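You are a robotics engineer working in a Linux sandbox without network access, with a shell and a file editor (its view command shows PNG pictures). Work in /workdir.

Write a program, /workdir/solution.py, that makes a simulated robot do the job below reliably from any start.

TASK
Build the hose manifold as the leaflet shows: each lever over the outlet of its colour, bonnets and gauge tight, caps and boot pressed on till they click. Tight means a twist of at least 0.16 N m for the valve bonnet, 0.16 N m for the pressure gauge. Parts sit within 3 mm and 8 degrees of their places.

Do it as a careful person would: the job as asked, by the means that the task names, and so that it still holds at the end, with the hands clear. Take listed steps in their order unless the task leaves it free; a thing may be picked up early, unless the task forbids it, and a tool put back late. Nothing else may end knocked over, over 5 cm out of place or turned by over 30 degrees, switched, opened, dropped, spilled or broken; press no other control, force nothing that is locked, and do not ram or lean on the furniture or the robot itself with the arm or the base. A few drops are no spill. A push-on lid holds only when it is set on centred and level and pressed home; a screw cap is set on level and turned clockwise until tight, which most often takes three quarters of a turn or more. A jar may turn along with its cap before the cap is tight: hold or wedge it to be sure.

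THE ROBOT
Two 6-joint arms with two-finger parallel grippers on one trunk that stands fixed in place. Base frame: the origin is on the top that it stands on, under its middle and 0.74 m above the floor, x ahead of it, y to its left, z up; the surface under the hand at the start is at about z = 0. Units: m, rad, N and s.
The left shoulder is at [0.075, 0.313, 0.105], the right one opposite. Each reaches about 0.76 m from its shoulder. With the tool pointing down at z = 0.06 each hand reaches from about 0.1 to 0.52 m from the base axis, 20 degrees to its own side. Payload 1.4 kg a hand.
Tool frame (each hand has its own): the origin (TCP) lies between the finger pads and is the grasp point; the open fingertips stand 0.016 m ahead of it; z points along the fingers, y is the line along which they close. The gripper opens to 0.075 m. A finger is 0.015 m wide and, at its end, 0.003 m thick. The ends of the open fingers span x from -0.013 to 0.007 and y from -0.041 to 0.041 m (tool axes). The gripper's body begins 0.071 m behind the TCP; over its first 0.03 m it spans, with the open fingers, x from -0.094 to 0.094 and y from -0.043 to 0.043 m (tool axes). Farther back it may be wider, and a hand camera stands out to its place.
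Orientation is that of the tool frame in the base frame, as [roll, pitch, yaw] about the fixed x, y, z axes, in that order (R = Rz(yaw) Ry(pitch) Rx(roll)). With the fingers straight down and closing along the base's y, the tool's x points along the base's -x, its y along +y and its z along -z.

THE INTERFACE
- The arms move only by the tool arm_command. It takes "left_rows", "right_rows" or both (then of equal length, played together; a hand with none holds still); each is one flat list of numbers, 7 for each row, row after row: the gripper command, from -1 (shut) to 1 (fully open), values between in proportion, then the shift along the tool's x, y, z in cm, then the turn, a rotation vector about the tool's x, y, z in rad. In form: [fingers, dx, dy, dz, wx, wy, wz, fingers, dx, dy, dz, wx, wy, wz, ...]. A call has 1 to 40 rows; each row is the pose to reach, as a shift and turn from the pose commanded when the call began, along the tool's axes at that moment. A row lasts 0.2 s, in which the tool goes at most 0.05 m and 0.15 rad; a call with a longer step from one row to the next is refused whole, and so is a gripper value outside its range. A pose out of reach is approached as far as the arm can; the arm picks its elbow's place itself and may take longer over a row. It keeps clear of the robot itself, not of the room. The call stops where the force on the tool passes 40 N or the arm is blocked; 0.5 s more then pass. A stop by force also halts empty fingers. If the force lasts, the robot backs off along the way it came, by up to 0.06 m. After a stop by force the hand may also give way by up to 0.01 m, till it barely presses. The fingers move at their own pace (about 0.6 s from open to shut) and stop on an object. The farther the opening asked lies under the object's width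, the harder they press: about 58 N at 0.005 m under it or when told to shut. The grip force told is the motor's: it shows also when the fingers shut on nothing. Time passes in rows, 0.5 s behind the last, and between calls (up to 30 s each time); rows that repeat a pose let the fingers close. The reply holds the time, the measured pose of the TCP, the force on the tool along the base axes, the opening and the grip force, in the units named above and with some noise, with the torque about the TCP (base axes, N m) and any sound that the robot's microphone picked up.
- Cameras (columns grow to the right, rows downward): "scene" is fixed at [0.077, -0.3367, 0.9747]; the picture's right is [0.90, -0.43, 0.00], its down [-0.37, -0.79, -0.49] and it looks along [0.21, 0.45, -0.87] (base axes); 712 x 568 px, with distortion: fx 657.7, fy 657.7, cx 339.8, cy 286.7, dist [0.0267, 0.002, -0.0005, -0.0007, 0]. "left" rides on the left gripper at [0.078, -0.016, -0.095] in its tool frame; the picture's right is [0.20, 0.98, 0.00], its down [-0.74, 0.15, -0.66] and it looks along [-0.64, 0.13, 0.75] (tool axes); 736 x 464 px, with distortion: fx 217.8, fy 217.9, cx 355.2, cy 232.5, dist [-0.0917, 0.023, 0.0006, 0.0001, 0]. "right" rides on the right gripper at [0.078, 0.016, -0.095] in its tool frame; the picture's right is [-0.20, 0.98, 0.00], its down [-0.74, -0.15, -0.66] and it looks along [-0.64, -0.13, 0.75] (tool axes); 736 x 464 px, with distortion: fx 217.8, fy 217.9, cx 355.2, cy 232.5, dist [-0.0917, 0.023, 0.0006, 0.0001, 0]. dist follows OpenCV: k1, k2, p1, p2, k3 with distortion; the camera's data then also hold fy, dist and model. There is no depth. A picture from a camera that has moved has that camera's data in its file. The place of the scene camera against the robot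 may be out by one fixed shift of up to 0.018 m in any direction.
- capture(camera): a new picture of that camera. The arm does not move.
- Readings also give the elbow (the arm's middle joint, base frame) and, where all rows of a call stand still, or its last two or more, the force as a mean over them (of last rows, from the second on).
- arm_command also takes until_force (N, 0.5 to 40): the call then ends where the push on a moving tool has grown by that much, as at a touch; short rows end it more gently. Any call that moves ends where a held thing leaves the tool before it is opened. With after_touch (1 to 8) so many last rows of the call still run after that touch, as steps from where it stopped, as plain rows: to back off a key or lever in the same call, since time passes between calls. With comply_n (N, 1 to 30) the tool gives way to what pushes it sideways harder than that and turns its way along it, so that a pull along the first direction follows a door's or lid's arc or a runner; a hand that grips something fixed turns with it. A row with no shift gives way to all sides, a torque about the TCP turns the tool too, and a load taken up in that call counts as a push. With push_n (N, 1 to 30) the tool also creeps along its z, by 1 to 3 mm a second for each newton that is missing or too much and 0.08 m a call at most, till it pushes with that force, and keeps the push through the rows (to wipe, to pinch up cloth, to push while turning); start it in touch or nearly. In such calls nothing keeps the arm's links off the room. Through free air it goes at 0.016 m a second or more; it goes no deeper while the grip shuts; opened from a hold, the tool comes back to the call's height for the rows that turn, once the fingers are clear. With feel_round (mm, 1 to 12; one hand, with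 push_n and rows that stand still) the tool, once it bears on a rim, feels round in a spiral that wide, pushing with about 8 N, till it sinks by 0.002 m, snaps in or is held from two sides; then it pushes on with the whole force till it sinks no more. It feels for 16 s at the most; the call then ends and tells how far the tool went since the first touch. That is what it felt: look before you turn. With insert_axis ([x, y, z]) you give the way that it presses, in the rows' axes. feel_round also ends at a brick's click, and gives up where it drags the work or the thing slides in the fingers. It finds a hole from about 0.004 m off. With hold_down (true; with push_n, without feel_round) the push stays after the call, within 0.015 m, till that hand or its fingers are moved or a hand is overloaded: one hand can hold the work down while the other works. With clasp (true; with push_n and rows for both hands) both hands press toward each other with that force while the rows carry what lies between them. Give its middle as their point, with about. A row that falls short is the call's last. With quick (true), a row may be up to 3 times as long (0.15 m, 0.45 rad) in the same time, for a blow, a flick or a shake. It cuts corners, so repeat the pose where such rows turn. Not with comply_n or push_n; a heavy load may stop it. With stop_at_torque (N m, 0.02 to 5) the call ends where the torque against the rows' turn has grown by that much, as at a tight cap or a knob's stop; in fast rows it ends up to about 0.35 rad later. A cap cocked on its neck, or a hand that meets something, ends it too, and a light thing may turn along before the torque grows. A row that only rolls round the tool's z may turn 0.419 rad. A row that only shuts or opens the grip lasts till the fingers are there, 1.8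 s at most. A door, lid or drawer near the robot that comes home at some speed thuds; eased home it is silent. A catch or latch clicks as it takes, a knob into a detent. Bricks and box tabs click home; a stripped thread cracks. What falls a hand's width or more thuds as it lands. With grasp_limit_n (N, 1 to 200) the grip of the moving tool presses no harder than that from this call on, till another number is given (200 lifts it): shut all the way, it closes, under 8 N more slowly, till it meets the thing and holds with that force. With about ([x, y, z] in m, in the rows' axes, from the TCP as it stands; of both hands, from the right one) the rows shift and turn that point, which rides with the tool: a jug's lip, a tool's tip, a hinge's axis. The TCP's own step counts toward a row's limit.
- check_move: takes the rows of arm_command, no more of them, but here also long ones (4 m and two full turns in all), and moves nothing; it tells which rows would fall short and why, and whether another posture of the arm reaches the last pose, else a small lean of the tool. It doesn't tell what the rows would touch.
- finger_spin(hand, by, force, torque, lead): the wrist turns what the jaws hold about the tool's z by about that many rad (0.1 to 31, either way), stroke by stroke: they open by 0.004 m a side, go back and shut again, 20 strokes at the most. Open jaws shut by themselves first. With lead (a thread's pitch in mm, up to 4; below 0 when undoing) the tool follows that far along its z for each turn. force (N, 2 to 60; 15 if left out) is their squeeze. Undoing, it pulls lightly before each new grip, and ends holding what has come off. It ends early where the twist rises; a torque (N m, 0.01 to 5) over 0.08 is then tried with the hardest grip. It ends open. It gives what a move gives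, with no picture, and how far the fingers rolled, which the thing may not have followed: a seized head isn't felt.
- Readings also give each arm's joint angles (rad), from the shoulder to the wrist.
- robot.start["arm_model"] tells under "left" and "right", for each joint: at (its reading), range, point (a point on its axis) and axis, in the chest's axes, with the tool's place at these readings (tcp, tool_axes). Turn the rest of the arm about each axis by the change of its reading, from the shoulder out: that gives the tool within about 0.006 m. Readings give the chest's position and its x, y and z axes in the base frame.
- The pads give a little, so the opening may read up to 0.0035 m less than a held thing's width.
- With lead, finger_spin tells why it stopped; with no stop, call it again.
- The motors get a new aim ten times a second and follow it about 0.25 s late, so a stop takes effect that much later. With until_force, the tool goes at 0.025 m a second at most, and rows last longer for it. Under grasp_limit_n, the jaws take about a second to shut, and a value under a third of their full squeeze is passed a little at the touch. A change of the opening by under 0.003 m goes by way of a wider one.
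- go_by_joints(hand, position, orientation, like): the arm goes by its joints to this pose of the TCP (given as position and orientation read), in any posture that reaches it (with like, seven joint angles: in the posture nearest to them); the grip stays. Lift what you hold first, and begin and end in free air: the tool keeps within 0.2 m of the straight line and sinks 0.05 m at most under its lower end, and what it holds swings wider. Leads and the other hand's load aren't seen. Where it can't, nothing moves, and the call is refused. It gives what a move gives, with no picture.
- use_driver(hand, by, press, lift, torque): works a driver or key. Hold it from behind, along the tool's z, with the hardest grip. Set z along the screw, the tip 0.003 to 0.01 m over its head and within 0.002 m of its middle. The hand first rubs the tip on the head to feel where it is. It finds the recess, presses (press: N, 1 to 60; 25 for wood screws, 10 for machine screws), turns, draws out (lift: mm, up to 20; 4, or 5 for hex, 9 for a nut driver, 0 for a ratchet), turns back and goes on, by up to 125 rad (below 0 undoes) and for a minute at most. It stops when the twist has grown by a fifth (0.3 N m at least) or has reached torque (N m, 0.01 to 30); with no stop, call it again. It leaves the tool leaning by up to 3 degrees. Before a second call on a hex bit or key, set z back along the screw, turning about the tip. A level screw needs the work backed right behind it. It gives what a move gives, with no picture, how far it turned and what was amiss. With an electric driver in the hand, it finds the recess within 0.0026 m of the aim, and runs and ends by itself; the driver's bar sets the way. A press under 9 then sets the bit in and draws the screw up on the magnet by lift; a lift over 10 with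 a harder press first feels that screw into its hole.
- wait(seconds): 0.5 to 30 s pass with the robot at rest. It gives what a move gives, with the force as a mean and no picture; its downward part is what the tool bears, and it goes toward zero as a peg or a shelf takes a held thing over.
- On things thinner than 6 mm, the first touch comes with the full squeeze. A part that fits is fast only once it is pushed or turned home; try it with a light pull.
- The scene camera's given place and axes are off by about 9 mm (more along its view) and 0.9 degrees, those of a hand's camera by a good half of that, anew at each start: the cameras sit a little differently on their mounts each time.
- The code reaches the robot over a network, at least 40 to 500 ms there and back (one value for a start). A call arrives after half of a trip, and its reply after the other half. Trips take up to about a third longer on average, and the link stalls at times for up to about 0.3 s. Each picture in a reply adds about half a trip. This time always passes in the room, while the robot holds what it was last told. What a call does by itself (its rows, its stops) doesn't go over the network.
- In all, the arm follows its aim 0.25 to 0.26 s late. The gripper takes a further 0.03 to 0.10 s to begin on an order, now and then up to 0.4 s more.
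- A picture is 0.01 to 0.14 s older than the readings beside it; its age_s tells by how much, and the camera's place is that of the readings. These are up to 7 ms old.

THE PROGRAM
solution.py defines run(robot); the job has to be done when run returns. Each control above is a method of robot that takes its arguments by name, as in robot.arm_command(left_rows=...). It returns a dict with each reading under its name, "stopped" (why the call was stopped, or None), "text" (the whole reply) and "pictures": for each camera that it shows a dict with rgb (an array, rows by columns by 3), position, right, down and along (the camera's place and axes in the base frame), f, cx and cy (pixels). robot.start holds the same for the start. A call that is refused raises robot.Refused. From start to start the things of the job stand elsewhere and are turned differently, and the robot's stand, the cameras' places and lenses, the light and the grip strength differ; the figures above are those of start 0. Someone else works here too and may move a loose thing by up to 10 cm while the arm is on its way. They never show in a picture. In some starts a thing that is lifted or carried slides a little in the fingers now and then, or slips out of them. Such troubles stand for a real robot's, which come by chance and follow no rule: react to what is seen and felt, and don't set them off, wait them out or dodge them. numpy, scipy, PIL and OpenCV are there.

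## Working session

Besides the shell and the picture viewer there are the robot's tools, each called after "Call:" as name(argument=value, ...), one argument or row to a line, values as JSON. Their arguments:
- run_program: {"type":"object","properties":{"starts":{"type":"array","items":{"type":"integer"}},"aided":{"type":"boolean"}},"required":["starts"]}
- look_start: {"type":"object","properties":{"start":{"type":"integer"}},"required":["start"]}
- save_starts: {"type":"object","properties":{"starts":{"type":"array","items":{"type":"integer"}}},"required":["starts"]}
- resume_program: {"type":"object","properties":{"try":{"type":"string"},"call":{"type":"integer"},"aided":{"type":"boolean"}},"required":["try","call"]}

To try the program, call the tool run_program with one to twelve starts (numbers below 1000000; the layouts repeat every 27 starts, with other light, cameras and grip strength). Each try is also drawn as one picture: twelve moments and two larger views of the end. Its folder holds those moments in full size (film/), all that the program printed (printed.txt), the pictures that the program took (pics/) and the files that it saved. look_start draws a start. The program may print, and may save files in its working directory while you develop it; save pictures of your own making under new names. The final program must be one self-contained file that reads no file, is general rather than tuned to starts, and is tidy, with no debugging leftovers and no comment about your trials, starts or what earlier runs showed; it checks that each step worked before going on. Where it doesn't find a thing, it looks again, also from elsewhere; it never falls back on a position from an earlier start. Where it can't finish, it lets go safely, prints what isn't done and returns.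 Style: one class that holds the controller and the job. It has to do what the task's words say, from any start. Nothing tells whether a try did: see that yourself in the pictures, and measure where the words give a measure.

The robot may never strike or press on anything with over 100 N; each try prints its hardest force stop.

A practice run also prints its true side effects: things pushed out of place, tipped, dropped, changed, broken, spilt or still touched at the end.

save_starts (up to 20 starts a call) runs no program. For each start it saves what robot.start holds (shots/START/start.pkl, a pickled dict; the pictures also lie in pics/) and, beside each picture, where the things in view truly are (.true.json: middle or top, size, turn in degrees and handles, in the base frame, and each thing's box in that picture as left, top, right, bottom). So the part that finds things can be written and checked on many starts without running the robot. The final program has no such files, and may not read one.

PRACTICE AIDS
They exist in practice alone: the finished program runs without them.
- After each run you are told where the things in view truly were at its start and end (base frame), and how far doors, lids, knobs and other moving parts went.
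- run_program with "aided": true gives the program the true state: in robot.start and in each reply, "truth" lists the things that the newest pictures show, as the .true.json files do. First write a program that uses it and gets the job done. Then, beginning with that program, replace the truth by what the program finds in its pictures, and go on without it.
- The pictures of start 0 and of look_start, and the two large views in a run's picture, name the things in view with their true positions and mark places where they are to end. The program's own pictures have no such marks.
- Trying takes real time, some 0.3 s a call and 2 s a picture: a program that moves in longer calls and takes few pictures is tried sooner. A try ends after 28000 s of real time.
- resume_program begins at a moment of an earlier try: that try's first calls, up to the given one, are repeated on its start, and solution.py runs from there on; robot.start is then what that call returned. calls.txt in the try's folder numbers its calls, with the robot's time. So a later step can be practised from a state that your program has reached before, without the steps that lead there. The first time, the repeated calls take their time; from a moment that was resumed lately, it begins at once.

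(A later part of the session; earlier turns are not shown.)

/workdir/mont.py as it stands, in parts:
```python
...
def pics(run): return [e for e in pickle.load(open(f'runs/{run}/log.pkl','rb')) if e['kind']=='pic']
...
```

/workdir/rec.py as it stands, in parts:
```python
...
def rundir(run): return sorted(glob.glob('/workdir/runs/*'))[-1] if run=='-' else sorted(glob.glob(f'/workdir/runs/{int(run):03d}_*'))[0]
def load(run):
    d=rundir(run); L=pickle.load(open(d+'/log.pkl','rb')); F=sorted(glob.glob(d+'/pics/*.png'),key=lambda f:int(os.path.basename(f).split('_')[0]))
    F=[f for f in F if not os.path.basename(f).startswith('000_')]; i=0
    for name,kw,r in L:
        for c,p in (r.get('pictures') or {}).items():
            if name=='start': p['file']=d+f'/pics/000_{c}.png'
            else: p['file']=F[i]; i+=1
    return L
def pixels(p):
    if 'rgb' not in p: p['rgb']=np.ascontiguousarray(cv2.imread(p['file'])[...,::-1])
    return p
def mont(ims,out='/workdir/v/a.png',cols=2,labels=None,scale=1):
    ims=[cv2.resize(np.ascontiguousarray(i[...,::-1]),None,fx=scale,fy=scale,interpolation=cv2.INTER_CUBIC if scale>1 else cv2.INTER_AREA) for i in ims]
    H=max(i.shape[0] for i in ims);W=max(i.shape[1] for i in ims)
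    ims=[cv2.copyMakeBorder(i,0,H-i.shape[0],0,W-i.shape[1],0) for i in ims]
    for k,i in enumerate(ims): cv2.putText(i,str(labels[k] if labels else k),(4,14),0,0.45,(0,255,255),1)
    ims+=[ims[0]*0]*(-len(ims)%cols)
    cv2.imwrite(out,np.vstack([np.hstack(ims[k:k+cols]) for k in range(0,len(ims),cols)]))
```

Call:
run_program(
  starts=[0,1,2,3,4,5,6,7,10,11,15,19],
  aided=true,
)

```text
start 0: the program ran to its end; ended at 74 s after 48 calls; force stops 0; side effects: none; picture: runs/012_start0/film.png
truly, at the start (base frame, m): manifold body middle [0.476, 0.174, 0.04], turned -87.0 degrees; valve plug middle [0.176, 0.573, 0.052], turned 69.0 degrees; gland ring middle [0.437, 0.579, 0.007], turned 124.0 degrees; spacer collar middle [0.436, -0.189, 0.005], turned -149.0 degrees; valve lever middle [0.222, -0.122, 0.008], turned -69.0 degrees; valve plug middle [0.251, 0.652, 0.052], turned -1.0 degrees; gland ring middle [0.318, 0.483, 0.007], turned 70.0 degrees; spacer collar middle [0.248, -0.268, 0.005], turned -165.0 degrees; valve lever middle [0.521, -0.196, 0.008], turned 142.0 degrees; valve plug middle [0.598, 0.52, 0.052], turned -126.0 degrees; gland ring middle [0.548, 0.399, 0.007], turned 88.0 degrees; spacer collar middle [0.222, -0.209, 0.005], turned 43.0 degrees; valve lever middle [0.358, -0.106, 0.008], turned 10.0 degrees; valve bonnet middle [0.24, 0.378, 0.011], turned 92.0 degrees; stem cap middle [0.226, 0.185, 0.007], turned -16.0 degrees; valve bonnet middle [0.474, 0.449, 0.011], turned 129.0 degrees
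truly, at the end (base frame, m): manifold body middle [0.476, 0.174, 0.04], turned -87.0 degrees; gland ring middle [0.437, 0.579, 0.007], turned 124.0 degrees; spacer collar middle [0.436, -0.189, 0.005], turned -149.0 degrees; valve lever middle [0.222, -0.122, 0.008], turned -69.0 degrees; valve plug middle [0.251, 0.652, 0.052], turned -1.0 degrees; gland ring middle [0.318, 0.483, 0.007], turned 70.0 degrees; spacer collar middle [0.248, -0.268, 0.005], turned -165.0 degrees; valve lever middle [0.521, -0.196, 0.008], turned 142.0 degrees; valve plug middle [0.598, 0.52, 0.052], turned -126.0 degrees; gland ring middle [0.548, 0.399, 0.007], turned 88.0 degrees; spacer collar middle [0.222, -0.209, 0.005], turned 43.0 degrees; valve lever middle [0.358, -0.106, 0.008], turned 10.0 degrees; valve bonnet middle [0.24, 0.378, 0.011], turned 92.0 degrees; stem cap middle [0.226, 0.185, 0.007], turned -16.0 degrees; valve bonnet middle [0.474, 0.449, 0.011], turned 129.0 degrees; stem cap middle [0.194, 0.034, 0.007], turned -19.0 degrees

start 1: the program ran to its end; ended at 82 s after 48 calls; force stops 0; side effects: none; picture: runs/012_start1/film.png
truly, at the start (base frame, m): manifold body middle [0.424, 0.191, 0.04], turned -91.0 degrees; valve plug middle [0.18, 0.533, 0.052], turned 85.0 degrees; gland ring middle [0.411, 0.477, 0.007], turned -118.0 degrees; spacer collar middle [0.586, -0.097, 0.005], turned -21.0 degrees; valve lever middle [0.396, -0.142, 0.008], turned 132.0 degrees; valve plug middle [0.277, 0.129, 0.052], turned -178.0 degrees; gland ring middle [0.383, 0.364, 0.007], turned 83.0 degrees; spacer collar middle [0.194, 0.104, 0.005], turned 115.0 degrees; valve lever middle [0.569, -0.249, 0.008], turned -25.0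 degrees; valve plug middle [0.644, 0.542, 0.052], turned -103.0 degrees; gland ring middle [0.51, 0.552, 0.007], turned -149.0 degrees; spacer collar middle [0.515, -0.025, 0.005], turned -50.0 degrees; valve lever middle [0.209, -0.069, 0.008], turned -109.0 degrees; valve bonnet middle [0.535, 0.426, 0.011], turned -103.0 degrees; stem cap middle [0.47, -0.257, 0.007], turned 74.0 degrees; valve bonnet middle [0.251, 0.531, 0.011], turned 153.0 degrees
truly, at the end (base frame, m): manifold body middle [0.424, 0.191, 0.04], turned -91.0 degrees; valve plug middle [0.18, 0.533, 0.052], turned 85.0 degrees; gland ring middle [0.411, 0.477, 0.007], turned -118.0 degrees; spacer collar middle [0.586, -0.097, 0.005], turned -21.0 degrees; valve lever middle [0.396, -0.142, 0.008], turned 132.0 degrees; valve plug middle [0.277, 0.129, 0.052], turned -178.0 degrees; gland ring middle [0.383, 0.364, 0.007], turned 83.0 degrees; spacer collar middle [0.194, 0.104, 0.005], turned 115.0 degrees; valve lever middle [0.569, -0.249, 0.008], turned -25.0 degrees; valve plug middle [0.644, 0.542, 0.052], turned -103.0 degrees; gland ring middle [0.51, 0.552, 0.007], turned -149.0 degrees; spacer collar middle [0.515, -0.025, 0.005], turned -50.0 degrees; valve lever middle [0.209, -0.069, 0.008], turned -109.0 degrees; valve bonnet middle [0.535, 0.426, 0.011], turned -103.0 degrees; stem cap middle [0.47, -0.257, 0.007], turned 74.0 degrees; valve bonnet middle [0.251, 0.531, 0.011], turned 153.0 degrees

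start 2: the program ran to its end; ended at 72 s after 48 calls; force stops 0; side effects: none; picture: runs/012_start2/film.png
truly, at the start (base frame, m): manifold body middle [0.447, 0.251, 0.04], turned -83.0 degrees; valve plug middle [0.348, 0.48, 0.052], turned 50.0 degrees; gland ring middle [0.176, 0.545, 0.007], turned 108.0 degrees; spacer collar middle [0.395, -0.067, 0.005], turned -9.0 degrees; valve lever middle [0.455, -0.113, 0.008], turned 174.0 degrees; valve plug middle [0.28, 0.455, 0.052], turned 138.0 degrees; gland ring middle [0.31, 0.551, 0.007], turned 14.0 degrees; spacer collar middle [0.577, -0.13, 0.005], turned 89.0 degrees; valve lever middle [0.342, -0.178, 0.008], turned -177.0 degrees; valve plug middle [0.288, 0.158, 0.052], turned 31.0 degrees; gland ring middle [0.452, 0.532, 0.007], turned 134.0 degrees; spacer collar middle [0.302, -0.017, 0.005], turned -32.0 degrees; valve lever middle [0.495, -0.278, 0.008], turned -148.0 degrees; valve bonnet middle [0.635, 0.545, 0.011], turned -96.0 degrees; stem cap middle [0.123, -0.157, 0.007], turned -124.0 degrees; valve bonnet middle [0.281, 0.384, 0.011], turned -76.0 degrees
truly, at the end (base frame, m): manifold body middle [0.447, 0.251, 0.04], turned -83.0 degrees; valve plug middle [0.348, 0.48, 0.052], turned 50.0 degrees; gland ring middle [0.176, 0.545, 0.007], turned 108.0 degrees; spacer collar middle [0.395, -0.067, 0.005], turned -9.0 degrees; valve lever middle [0.455, -0.113, 0.008], turned 174.0 degrees; valve plug middle [0.28, 0.455, 0.052], turned 138.0 degrees; gland ring middle [0.31, 0.551, 0.007], turned 14.0 degrees; spacer collar middle [0.577, -0.13, 0.005], turned 89.0 degrees; valve lever middle [0.342, -0.178, 0.008], turned -177.0 degrees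; valve plug middle [0.288, 0.158, 0.052], turned 31.0 degrees; gland ring middle [0.452, 0.532, 0.007], turned 134.0 degrees; spacer collar middle [0.302, -0.017, 0.005], turned -32.0 degrees; valve lever middle [0.495, -0.278, 0.008], turned -148.0 degrees; valve bonnet middle [0.635, 0.545, 0.011], turned -96.0 degrees; stem cap middle [0.123, -0.157, 0.007], turned -124.0 degrees; valve bonnet middle [0.281, 0.384, 0.011], turned -76.0 degrees

start 3: the program ran to its end; ended at 80 s after 48 calls; force stops 0; side effects: none; picture: runs/012_start3/film.png
truly, at the start (base frame, m): manifold body middle [0.444, 0.2, 0.04], turned -90.0 degrees; valve plug middle [0.199, 0.29, 0.052], turned 137.0 degrees; gland ring middle [0.407, 0.362, 0.007], turned 7.0 degrees; spacer collar middle [0.512, -0.233, 0.005], turned -171.0 degrees; valve lever middle [0.331, -0.297, 0.008], turned 78.0 degrees; valve plug middle [0.161, 0.227, 0.052], turned -58.0 degrees; gland ring middle [0.544, 0.626, 0.007], turned -154.0 degrees; spacer collar middle [0.239, 0.194, 0.005], turned -35.0 degrees; valve lever middle [0.581, -0.046, 0.008], turned 91.0 degrees; valve plug middle [0.409, 0.69, 0.052], turned 144.0 degrees; gland ring middle [0.454, 0.611, 0.007], turned -95.0 degrees; spacer collar middle [0.31, -0.091, 0.005], turned -2.0 degrees; valve lever middle [0.394, -0.013, 0.008], turned 32.0 degrees; valve bonnet middle [0.549, 0.515, 0.011], turned 52.0 degrees; stem cap middle [0.496, -0.117, 0.007], turned 96.0 degrees; valve bonnet middle [0.444, 0.431, 0.011], turned -71.0 degrees
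truly, at the end (base frame, m): manifold body middle [0.444, 0.2, 0.04], turned -90.0 degrees; valve plug middle [0.199, 0.29, 0.052], turned 137.0 degrees; gland ring middle [0.407, 0.362, 0.007], turned 7.0 degrees; spacer collar middle [0.512, -0.233, 0.005], turned -171.0 degrees; valve lever middle [0.331, -0.297, 0.008], turned 78.0 degrees; valve plug middle [0.161, 0.227, 0.052], turned -58.0 degrees; gland ring middle [0.544, 0.626, 0.007], turned -154.0 degrees; spacer collar middle [0.239, 0.194, 0.005], turned -35.0 degrees; valve lever middle [0.581, -0.046, 0.008], turned 91.0 degrees; valve plug middle [0.409, 0.69, 0.052], turned 144.0 degrees; gland ring middle [0.454, 0.611, 0.007], turned -95.0 degrees; valve lever middle [0.394, -0.013, 0.008], turned 32.0 degrees; valve bonnet middle [0.549, 0.515, 0.011], turned 52.0 degrees; stem cap middle [0.496, -0.117, 0.007], turned 96.0 degrees; valve bonnet middle [0.444, 0.431, 0.011], turned -71.0 degrees; valve bonnet middle [0.236, 0.523, 0.011], turned 86.0 degrees

start 4: the program ran to its end; ended at 82 s after 48 calls; force stops 0; side effects: none; picture: runs/012_start4/film.png
truly, at the start (base frame, m): manifold body middle [0.44, 0.3, 0.04], turned -90.0 degrees; valve plug middle [0.463, 0.798, 0.052], turned -173.0 degrees; gland ring middle [0.444, 0.5, 0.007], turned -138.0 degrees; spacer collar middle [0.203, 0.316, 0.005], turned 74.0 degrees; valve lever middle [0.18, -0.148, 0.008], turned 12.0 degrees; valve plug middle [0.204, 0.438, 0.052], turned 48.0 degrees; gland ring middle [0.309, 0.582, 0.007], turned -152.0 degrees; spacer collar middle [0.242, 0.187, 0.005], turned 130.0 degrees; valve lever middle [0.349, -0.067, 0.008], turned 138.0 degrees; valve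 plug middle [0.583, 0.545, 0.052], turned 94.0 degrees; gland ring middle [0.361, 0.51, 0.007], turned 149.0 degrees; spacer collar middle [0.457, 0.128, 0.005], turned 13.0 degrees; valve lever middle [0.533, -0.184, 0.008], turned 87.0 degrees; valve bonnet middle [0.367, 0.782, 0.011], turned -83.0 degrees; stem cap middle [0.3, 0.123, 0.007], turned 140.0 degrees; valve bonnet middle [0.39, 0.601, 0.011], turned 142.0 degrees
truly, at the end (base frame, m): manifold body middle [0.44, 0.3, 0.04], turned -90.0 degrees; valve plug middle [0.463, 0.798, 0.052], turned -173.0 degrees; gland ring middle [0.444, 0.5, 0.007], turned -138.0 degrees; spacer collar middle [0.203, 0.316, 0.005], turned 74.0 degrees; valve lever middle [0.18, -0.148, 0.008], turned 12.0 degrees; valve plug middle [0.204, 0.438, 0.052], turned 48.0 degrees; gland ring middle [0.309, 0.582, 0.007], turned -152.0 degrees; spacer collar middle [0.242, 0.187, 0.005], turned 130.0 degrees; valve lever middle [0.349, -0.067, 0.008], turned 138.0 degrees; valve plug middle [0.583, 0.545, 0.052], turned 94.0 degrees; gland ring middle [0.361, 0.51, 0.007], turned 149.0 degrees; spacer collar middle [0.457, 0.128, 0.005], turned 13.0 degrees; valve lever middle [0.533, -0.184, 0.008], turned 87.0 degrees; valve bonnet middle [0.367, 0.782, 0.011], turned -83.0 degrees; stem cap middle [0.3, 0.123, 0.007], turned 140.0 degrees; valve bonnet middle [0.39, 0.601, 0.011], turned 142.0 degrees

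start 5: the program ran to its end; ended at 87 s after 48 calls; force stops 0; side effects: none; picture: runs/012_start5/film.png
truly, at the start (base frame, m): manifold body middle [0.43, 0.206, 0.04], turned -90.0 degrees; valve plug middle [0.529, 0.446, 0.052], turned -98.0 degrees; gland ring middle [0.361, 0.394, 0.007], turned 14.0 degrees; spacer collar middle [0.298, 0.047, 0.005], turned -19.0 degrees; valve lever middle [0.165, -0.084, 0.008], turned 5.0 degrees; valve plug middle [0.434, 0.394, 0.052], turned 21.0 degrees; gland ring middle [0.313, 0.492, 0.007], turned -6.0 degrees; spacer collar middle [0.29, -0.32, 0.005], turned -179.0 degrees; valve lever middle [0.482, -0.177, 0.008], turned 118.0 degrees; valve plug middle [0.49, 0.383, 0.052], turned -100.0 degrees; gland ring middle [0.539, 0.603, 0.007], turned 68.0 degrees; spacer collar middle [0.571, 0.076, 0.005], turned 35.0 degrees; valve lever middle [0.439, -0.057, 0.008], turned -20.0 degrees; valve bonnet middle [0.258, 0.39, 0.011], turned 127.0 degrees; stem cap middle [0.329, -0.041, 0.007], turned 130.0 degrees; valve bonnet middle [0.444, 0.598, 0.011], turned -94.0 degrees
truly, at the end (base frame, m): manifold body middle [0.43, 0.206, 0.04], turned -90.0 degrees; valve plug middle [0.529, 0.446, 0.052], turned -98.0 degrees; gland ring middle [0.361, 0.394, 0.007], turned 14.0 degrees; spacer collar middle [0.298, 0.047, 0.005], turned -19.0 degrees; valve lever middle [0.165, -0.084, 0.008], turned 5.0 degrees; valve plug middle [0.434, 0.394, 0.052], turned 21.0 degrees; gland ring middle [0.313, 0.492, 0.007], turned -6.0 degrees; spacer collar middle [0.29, -0.32, 0.005], turned -179.0 degrees; valve lever middle [0.482, -0.177, 0.008], turned 118.0 degrees; valve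 plug middle [0.49, 0.383, 0.052], turned -100.0 degrees; gland ring middle [0.539, 0.603, 0.007], turned 68.0 degrees; valve lever middle [0.439, -0.057, 0.008], turned -20.0 degrees; valve bonnet middle [0.258, 0.39, 0.011], turned 127.0 degrees; stem cap middle [0.329, -0.041, 0.007], turned 130.0 degrees; valve bonnet middle [0.444, 0.598, 0.011], turned -94.0 degrees; stem cap middle [0.297, 0.128, 0.007], turned 166.0 degrees

start 6: the program ran to its end; ended at 69 s after 48 calls; force stops 0; side effects: none; picture: runs/012_start6/film.png
truly, at the start (base frame, m): manifold body middle [0.454, 0.225, 0.04], turned 177.0 degrees; valve plug middle [0.171, 0.214, 0.052], turned -111.0 degrees; gland ring middle [0.53, 0.494, 0.007], turned 19.0 degrees; spacer collar middle [0.23, -0.12, 0.005], turned 72.0 degrees; valve lever middle [0.144, -0.003, 0.008], turned 161.0 degrees; valve plug middle [0.341, 0.538, 0.052], turned -95.0 degrees; gland ring middle [0.452, 0.375, 0.007], turned -88.0 degrees; spacer collar middle [0.323, 0.028, 0.005], turned 78.0 degrees; valve lever middle [0.276, 0.083, 0.008], turned 90.0 degrees; valve plug middle [0.677, 0.577, 0.052], turned 128.0 degrees; gland ring middle [0.63, 0.642, 0.007], turned 21.0 degrees; spacer collar middle [0.411, -0.096, 0.005], turned 108.0 degrees; valve lever middle [0.449, 0.011, 0.008], turned -49.0 degrees; valve bonnet middle [0.311, 0.629, 0.011], turned -118.0 degrees; stem cap middle [0.291, -0.069, 0.007], turned -67.0 degrees; valve bonnet middle [0.443, 0.598, 0.011], turned -88.0 degrees
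truly, at the end (base frame, m): manifold body middle [0.454, 0.225, 0.04], turned 177.0 degrees; valve plug middle [0.171, 0.214, 0.052], turned -111.0 degrees; gland ring middle [0.53, 0.494, 0.007], turned 19.0 degrees; spacer collar middle [0.23, -0.12, 0.005], turned 72.0 degrees; valve lever middle [0.144, -0.003, 0.008], turned 161.0 degrees; valve plug middle [0.341, 0.538, 0.052], turned -95.0 degrees; gland ring middle [0.452, 0.375, 0.007], turned -88.0 degrees; spacer collar middle [0.323, 0.028, 0.005], turned 78.0 degrees; valve lever middle [0.276, 0.083, 0.008], turned 90.0 degrees; valve plug middle [0.677, 0.577, 0.052], turned 128.0 degrees; gland ring middle [0.63, 0.642, 0.007], turned 21.0 degrees; spacer collar middle [0.411, -0.096, 0.005], turned 108.0 degrees; valve lever middle [0.449, 0.011, 0.008], turned -49.0 degrees; valve bonnet middle [0.311, 0.629, 0.011], turned -118.0 degrees; stem cap middle [0.291, -0.069, 0.007], turned -67.0 degrees; valve bonnet middle [0.443, 0.598, 0.011], turned -88.0 degrees

start 7: the program ran to its end; ended at 70 s after 48 calls; force stops 0; side effects: none; picture: runs/012_start7/film.png
truly, at the start (base frame, m): manifold body middle [0.462, 0.313, 0.04], turned -87.0 degrees; valve plug middle [0.152, 0.332, 0.052], turned 139.0 degrees; gland ring middle [0.259, 0.173, 0.007], turned -87.0 degrees; spacer collar middle [0.32, 0.001, 0.005], turned 59.0 degrees; valve lever middle [0.375, 0.114, 0.008], turned 131.0 degrees; valve plug middle [0.359, 0.55, 0.052], turned 94.0 degrees; gland ring middle [0.534, 0.495, 0.007], turned -47.0 degrees; spacer collar middle [0.642, -0.021, 0.005], turned -151.0 degrees; valve lever middle [0.467, -0.093, 0.008], turned -94.0 degrees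; valve plug middle [0.379, 0.485, 0.052], turned 140.0 degrees; gland ring middle [0.557, 0.752, 0.007], turned 110.0 degrees; spacer collar middle [0.626, -0.096, 0.005], turned -46.0 degrees; valve lever middle [0.483, 0.013, 0.008], turned 167.0 degrees; valve bonnet middle [0.338, 0.653, 0.011], turned -2.0 degrees; stem cap middle [0.373, -0.135, 0.007], turned 35.0 degrees; valve bonnet middle [0.702, 0.659, 0.011], turned 159.0 degrees
truly, at the end (base frame, m): manifold body middle [0.462, 0.313, 0.04], turned -87.0 degrees; valve plug middle [0.152, 0.332, 0.052], turned 139.0 degrees; gland ring middle [0.259, 0.173, 0.007], turned -87.0 degrees; spacer collar middle [0.32, 0.001, 0.005], turned 59.0 degrees; valve lever middle [0.375, 0.114, 0.008], turned 131.0 degrees; valve plug middle [0.359, 0.55, 0.052], turned 94.0 degrees; gland ring middle [0.534, 0.495, 0.007], turned -47.0 degrees; spacer collar middle [0.642, -0.021, 0.005], turned -151.0 degrees; valve lever middle [0.467, -0.093, 0.008], turned -94.0 degrees; valve plug middle [0.379, 0.485, 0.052], turned 140.0 degrees; gland ring middle [0.557, 0.752, 0.007], turned 110.0 degrees; spacer collar middle [0.626, -0.096, 0.005], turned -46.0 degrees; valve lever middle [0.483, 0.013, 0.008], turned 167.0 degrees; stem cap middle [0.373, -0.135, 0.007], turned 35.0 degrees; valve bonnet middle [0.702, 0.659, 0.011], turned 159.0 degrees; stem cap middle [0.355, -0.07, 0.007], turned -37.0 degrees

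start 10: the program ran to its end; ended at 68 s after 48 calls; force stops 0; side effects: none; picture: runs/012_start10/film.png
truly, at the start (base frame, m): manifold body middle [0.458, 0.251, 0.04], turned 2.0 degrees; valve plug middle [0.332, 0.037, 0.052], turned -143.0 degrees; gland ring middle [0.302, 0.424, 0.007], turned 46.0 degrees; spacer collar middle [0.503, 0.029, 0.005], turned -58.0 degrees; valve lever middle [0.386, -0.27, 0.008], turned 150.0 degrees; valve plug middle [0.381, 0.465, 0.052], turned -86.0 degrees; gland ring middle [0.485, 0.665, 0.007], turned -26.0 degrees; spacer collar middle [0.416, 0.096, 0.005], turned -88.0 degrees; valve lever middle [0.495, -0.167, 0.008], turned 59.0 degrees; valve plug middle [0.52, 0.587, 0.052], turned -77.0 degrees; gland ring middle [0.22, 0.439, 0.007], turned 130.0 degrees; spacer collar middle [0.533, -0.042, 0.005], turned 168.0 degrees; valve lever middle [0.207, -0.052, 0.008], turned 156.0 degrees; valve bonnet middle [0.481, 0.426, 0.011], turned 172.0 degrees; stem cap middle [0.416, 0.019, 0.007], turned -168.0 degrees; valve bonnet middle [0.302, 0.648, 0.011], turned 166.0 degrees
truly, at the end (base frame, m): manifold body middle [0.458, 0.251, 0.04], turned 2.0 degrees; valve plug middle [0.332, 0.037, 0.052], turned -143.0 degrees; gland ring middle [0.302, 0.424, 0.007], turned 46.0 degrees; spacer collar middle [0.503, 0.029, 0.005], turned -58.0 degrees; valve lever middle [0.386, -0.27, 0.008], turned 150.0 degrees; valve plug middle [0.381, 0.465, 0.052], turned -86.0 degrees; gland ring middle [0.485, 0.665, 0.007], turned -26.0 degrees; spacer collar middle [0.416, 0.096, 0.005], turned -88.0 degrees; valve lever middle [0.495, -0.167, 0.008], turned 59.0 degrees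; valve plug middle [0.52, 0.587, 0.052], turned -77.0 degrees; gland ring middle [0.22, 0.439, 0.007], turned 130.0 degrees; spacer collar middle [0.533, -0.042, 0.005], turned 168.0 degrees; valve lever middle [0.207, -0.052, 0.008], turned 156.0 degrees; valve bonnet middle [0.481, 0.426, 0.011], turned 172.0 degrees; stem cap middle [0.416, 0.019, 0.007], turned -168.0 degrees; valve bonnet middle [0.302, 0.648, 0.011], turned 166.0 degrees

start 11: the program ran to its end; ended at 69 s after 48 calls; force stops 0; side effects: none; picture: runs/012_start11/film.png
truly, at the start (base frame, m): manifold body middle [0.393, 0.239, 0.04], turned -92.0 degrees; valve plug middle [0.398, 0.581, 0.052], turned -178.0 degrees; gland ring middle [0.341, 0.534, 0.007], turned -5.0 degrees; spacer collar middle [0.163, 0.093, 0.005], turned 152.0 degrees; valve lever middle [0.514, -0.102, 0.008], turned -9.0 degrees; valve plug middle [0.365, 0.435, 0.052], turned 55.0 degrees; gland ring middle [0.258, 0.66, 0.007], turned -40.0 degrees; spacer collar middle [0.371, -0.047, 0.005], turned 118.0 degrees; valve lever middle [0.406, -0.139, 0.008], turned -3.0 degrees; valve plug middle [0.254, 0.481, 0.052], turned 5.0 degrees; gland ring middle [0.4, 0.501, 0.007], turned -153.0 degrees; spacer collar middle [0.313, -0.185, 0.005], turned -79.0 degrees; valve lever middle [0.309, 0.046, 0.008], turned 91.0 degrees; valve bonnet middle [0.273, 0.55, 0.011], turned -78.0 degrees; stem cap middle [0.165, 0.234, 0.007], turned -35.0 degrees; valve bonnet middle [0.573, 0.546, 0.011], turned 104.0 degrees
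truly, at the end (base frame, m): manifold body middle [0.393, 0.239, 0.04], turned -92.0 degrees; valve plug middle [0.398, 0.581, 0.052], turned -178.0 degrees; gland ring middle [0.341, 0.534, 0.007], turned -5.0 degrees; spacer collar middle [0.163, 0.093, 0.005], turned 152.0 degrees; valve lever middle [0.514, -0.102, 0.008], turned -9.0 degrees; valve plug middle [0.365, 0.435, 0.052], turned 55.0 degrees; gland ring middle [0.258, 0.66, 0.007], turned -40.0 degrees; spacer collar middle [0.371, -0.047, 0.005], turned 118.0 degrees; valve lever middle [0.406, -0.139, 0.008], turned -3.0 degrees; valve plug middle [0.254, 0.481, 0.052], turned 5.0 degrees; gland ring middle [0.4, 0.501, 0.007], turned -153.0 degrees; valve lever middle [0.309, 0.046, 0.008], turned 91.0 degrees; valve bonnet middle [0.273, 0.55, 0.011], turned -78.0 degrees; stem cap middle [0.165, 0.234, 0.007], turned -35.0 degrees; valve bonnet middle [0.573, 0.546, 0.011], turned 104.0 degrees; stem cap middle [0.372, -0.292, 0.007], turned 64.0 degrees

start 15: the program ran to its end; ended at 72 s after 48 calls; force stops 0; side effects: none; picture: runs/012_start15/film.png
truly, at the start (base frame, m): manifold body middle [0.452, 0.356, 0.04], turned -86.0 degrees; valve plug middle [0.484, 0.563, 0.052], turned 142.0 degrees; gland ring middle [0.12, 0.496, 0.007], turned -35.0 degrees; spacer collar middle [0.415, -0.117, 0.005], turned 103.0 degrees; valve lever middle [0.617, 0.024, 0.008], turned 172.0 degrees; valve plug middle [0.293, 0.483, 0.052], turned 106.0 degrees; gland ring middle [0.545, 0.618, 0.007], turned -167.0 degrees; spacer collar middle [0.152, 0.315, 0.005], turned 152.0 degrees; valve lever middle [0.277, -0.032, 0.008], turned 104.0 degrees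; valve plug middle [0.175, 0.397, 0.052], turned -37.0 degrees; gland ring middle [0.221, 0.579, 0.007], turned -37.0 degrees; spacer collar middle [0.368, 0.132, 0.005], turned 159.0 degrees; valve lever middle [0.516, 0.064, 0.008], turned -110.0 degrees; valve bonnet middle [0.309, 0.615, 0.011], turned -127.0 degrees; stem cap middle [0.124, -0.098, 0.007], turned 71.0 degrees; valve bonnet middle [0.443, 0.659, 0.011], turned 177.0 degrees
truly, at the end (base frame, m): manifold body middle [0.452, 0.356, 0.04], turned -86.0 degrees; valve plug middle [0.484, 0.563, 0.052], turned 142.0 degrees; gland ring middle [0.12, 0.496, 0.007], turned -35.0 degrees; spacer collar middle [0.415, -0.117, 0.005], turned 103.0 degrees; valve lever middle [0.617, 0.024, 0.008], turned 172.0 degrees; valve plug middle [0.293, 0.483, 0.052], turned 106.0 degrees; gland ring middle [0.545, 0.618, 0.007], turned -167.0 degrees; spacer collar middle [0.152, 0.315, 0.005], turned 152.0 degrees; valve lever middle [0.277, -0.032, 0.008], turned 104.0 degrees; valve plug middle [0.175, 0.397, 0.052], turned -37.0 degrees; spacer collar middle [0.368, 0.132, 0.005], turned 159.0 degrees; valve lever middle [0.516, 0.064, 0.008], turned -110.0 degrees; valve bonnet middle [0.309, 0.615, 0.011], turned -127.0 degrees; stem cap middle [0.124, -0.098, 0.007], turned 71.0 degrees; valve bonnet middle [0.443, 0.659, 0.011], turned 177.0 degrees; stem cap middle [0.468, -0.065, 0.007], turned 170.0 degrees

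start 19: the program ran to its end; ended at 73 s after 48 calls; force stops 0; side effects: none; picture: runs/012_start19/film.png
truly, at the start (base frame, m): manifold body middle [0.483, 0.142, 0.04], turned -88.0 degrees; valve plug middle [0.482, 0.389, 0.052], turned 26.0 degrees; gland ring middle [0.268, 0.313, 0.007], turned 76.0 degrees; spacer collar middle [0.256, 0.114, 0.005], turned -36.0 degrees; valve lever middle [0.145, -0.209, 0.008], turned -110.0 degrees; valve plug middle [0.616, 0.576, 0.052], turned 84.0 degrees; gland ring middle [0.262, 0.51, 0.007], turned -88.0 degrees; spacer collar middle [0.316, -0.234, 0.005], turned -119.0 degrees; valve lever middle [0.283, 0.015, 0.008], turned -136.0 degrees; valve plug middle [0.512, 0.327, 0.052], turned -23.0 degrees; gland ring middle [0.463, 0.535, 0.007], turned 70.0 degrees; spacer collar middle [0.42, -0.14, 0.005], turned 141.0 degrees; valve lever middle [0.586, -0.15, 0.008], turned -95.0 degrees; valve bonnet middle [0.183, 0.284, 0.011], turned 120.0 degrees; stem cap middle [0.2, -0.037, 0.007], turned 145.0 degrees; valve bonnet middle [0.362, 0.341, 0.011], turned 25.0 degrees
truly, at the end (base frame, m): manifold body middle [0.483, 0.142, 0.04], turned -88.0 degrees; valve plug middle [0.482, 0.389, 0.052], turned 26.0 degrees; gland ring middle [0.268, 0.313, 0.007], turned 76.0 degrees; spacer collar middle [0.256, 0.114, 0.005], turned -36.0 degrees; valve lever middle [0.145, -0.209, 0.008], turned -110.0 degrees; valve plug middle [0.616, 0.576, 0.052], turned 84.0 degrees; gland ring middle [0.262, 0.51, 0.007], turned -88.0 degrees; spacer collar middle [0.316, -0.234, 0.005], turned -119.0 degrees; valve lever middle [0.283, 0.015, 0.008], turned -136.0 degrees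; valve plug middle [0.512, 0.327, 0.052], turned -23.0 degrees; gland ring middle [0.463, 0.535, 0.007], turned 70.0 degrees; spacer collar middle [0.42, -0.14, 0.005], turned 141.0 degrees; valve lever middle [0.586, -0.15, 0.008], turned -95.0 degrees; valve bonnet middle [0.183, 0.284, 0.011], turned 120.0 degrees; stem cap middle [0.2, -0.037, 0.007], turned 145.0 degrees; valve bonnet middle [0.362, 0.341, 0.011], turned 25.0 degrees
```

```bash
cd /workdir; ls runs | tail -12; python3 -c "
from rec import *
L=load(17)
P=[pixels(p)['rgb'] for n,k,r in L if n=='capture' for p in r['pictures'].values()]
print(len(P),[r['stopped'] for n,k,r in L if r.get('stopped')])
mont(P,cols=4,scale=0.55)"
```

```text
012_start0
012_start1
012_start10
012_start11
012_start15
012_start19
012_start2
012_start3
012_start4
012_start5
012_start6
012_start7Traceback (most recent call last):
  File "<string>", line 3, in <module>
    L=load(17)
  File "/workdir/rec.py", line 14, in load
    d=rundir(run); L=pickle.load(open(d+'/log.pkl','rb')); F=sorted(glob.glob(d+'/pics/*.png'),key=lambda f:int(os.path.basename(f).split('_')[0]))
  File "/workdir/rec.py", line 12, in rundir
    def rundir(run): return sorted(glob.glob('/workdir/runs/*'))[-1] if run=='-' else sorted(glob.glob(f'/workdir/runs/{int(run):03d}_*'))[0]
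                                                                                      ~~~~~~~~~~~~~~~~~~~~~~~~~~~~~~~~~~~~~~~~~~~~~~~~~~~~^^^
IndexError: list index out of range
```

View /workdir/v/a.png

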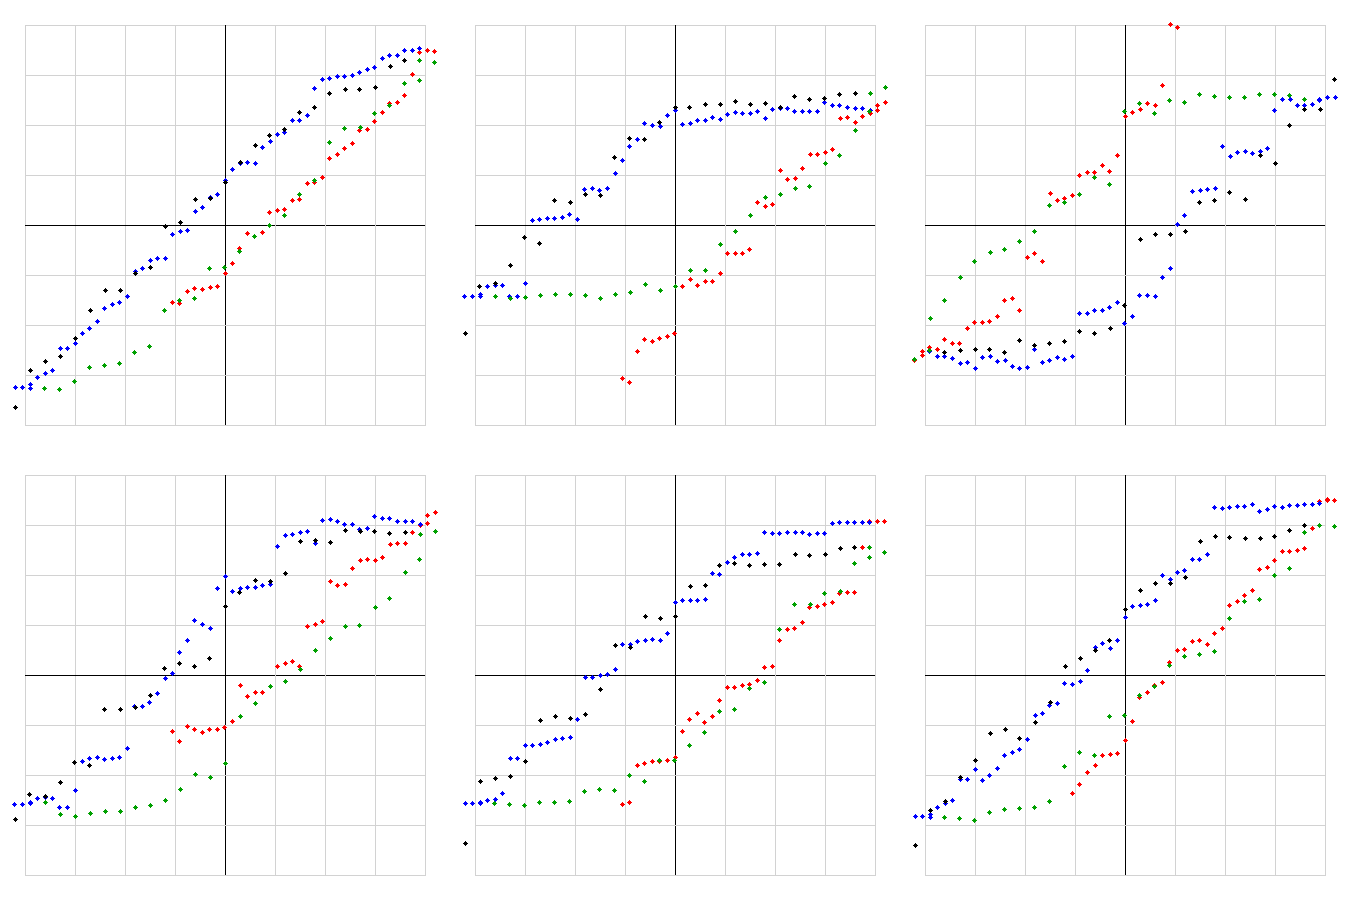

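```bash
cd /workdir; python3 - <<'EOF'
s=open('rec.py').read()
a=s.index('def rundir'); b=s.index('def load')
s=s[:a]+'''def rundir(run):
    """'-' = newest, '12.5' = call 12 start 5, '-.5' = newest call, start 5"""
    run=str(run); n,_,k=run.partition('.')
    if n=='-': n=sorted(glob.glob('/workdir/runs/*'))[-1].split('/')[-1][:3]
    return sorted(glob.glob(f'/workdir/runs/{int(n):03d}_*'+(f'start{k}' if k else '')))[0]
'''+s[b:]
open('rec.py','w').write(s)
EOF
python3 -c "
from rec import *
L=load('12.7')
P=[pixels(p)['rgb'] for n,k,r in L if n=='capture' for p in r['pictures'].values()]
print(len(P),[r['stopped'] for n,k,r in L if r.get('stopped')])
mont(P[2:],cols=4,scale=0.55)"
```

```text
22 []
```

View /workdir/v/a.png

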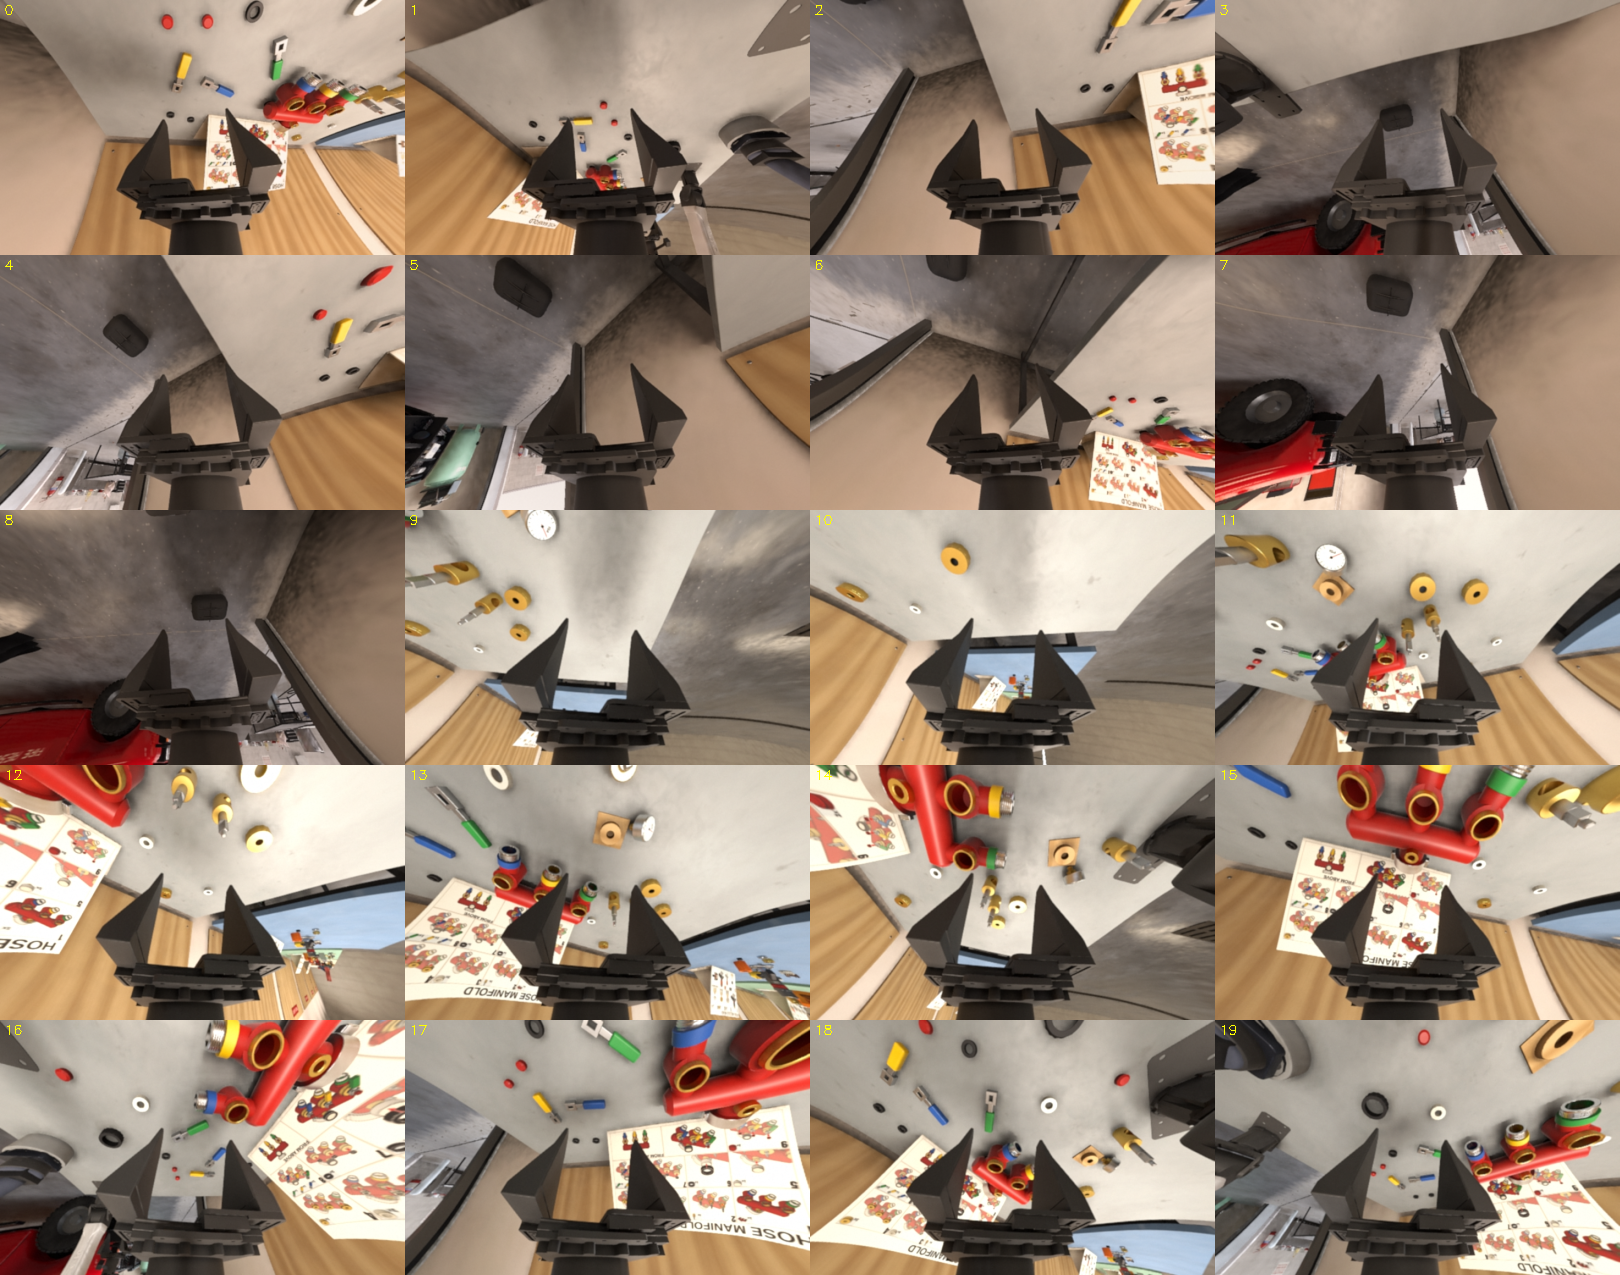

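```bash
cd /workdir; python3 -c "
import rec,mont as M,numpy as np
from rec import *
L=load('12.7')
P=[pixels(p)['rgb'] for n,k,r in L if n=='capture' for p in r['pictures'].values()]
Q=[p['cam']['rgb'] for p in M.pics('005_start0')]
c=lambda im,x,y,h=55: im[max(y-h,0):y+h,max(x-h,0):x+h]
mont([c(P[15],420,115),c(P[13],215,110),c(P[16],570,160),c(P[20],550,240)]+[c(Q[i],x,y) for i,x,y in ((17,375,150),(18,375,170),(19,370,190),(20,370,200),(12,375,160),(13,370,185),(38,370,160),(39,365,190),(41,350,130),(42,350,170),(46,350,170),(48,350,170),(9,375,150),(2,370,185),(3,370,215),(51,345,170))],cols=5,scale=2.7)"
```

```text
(no output)
```

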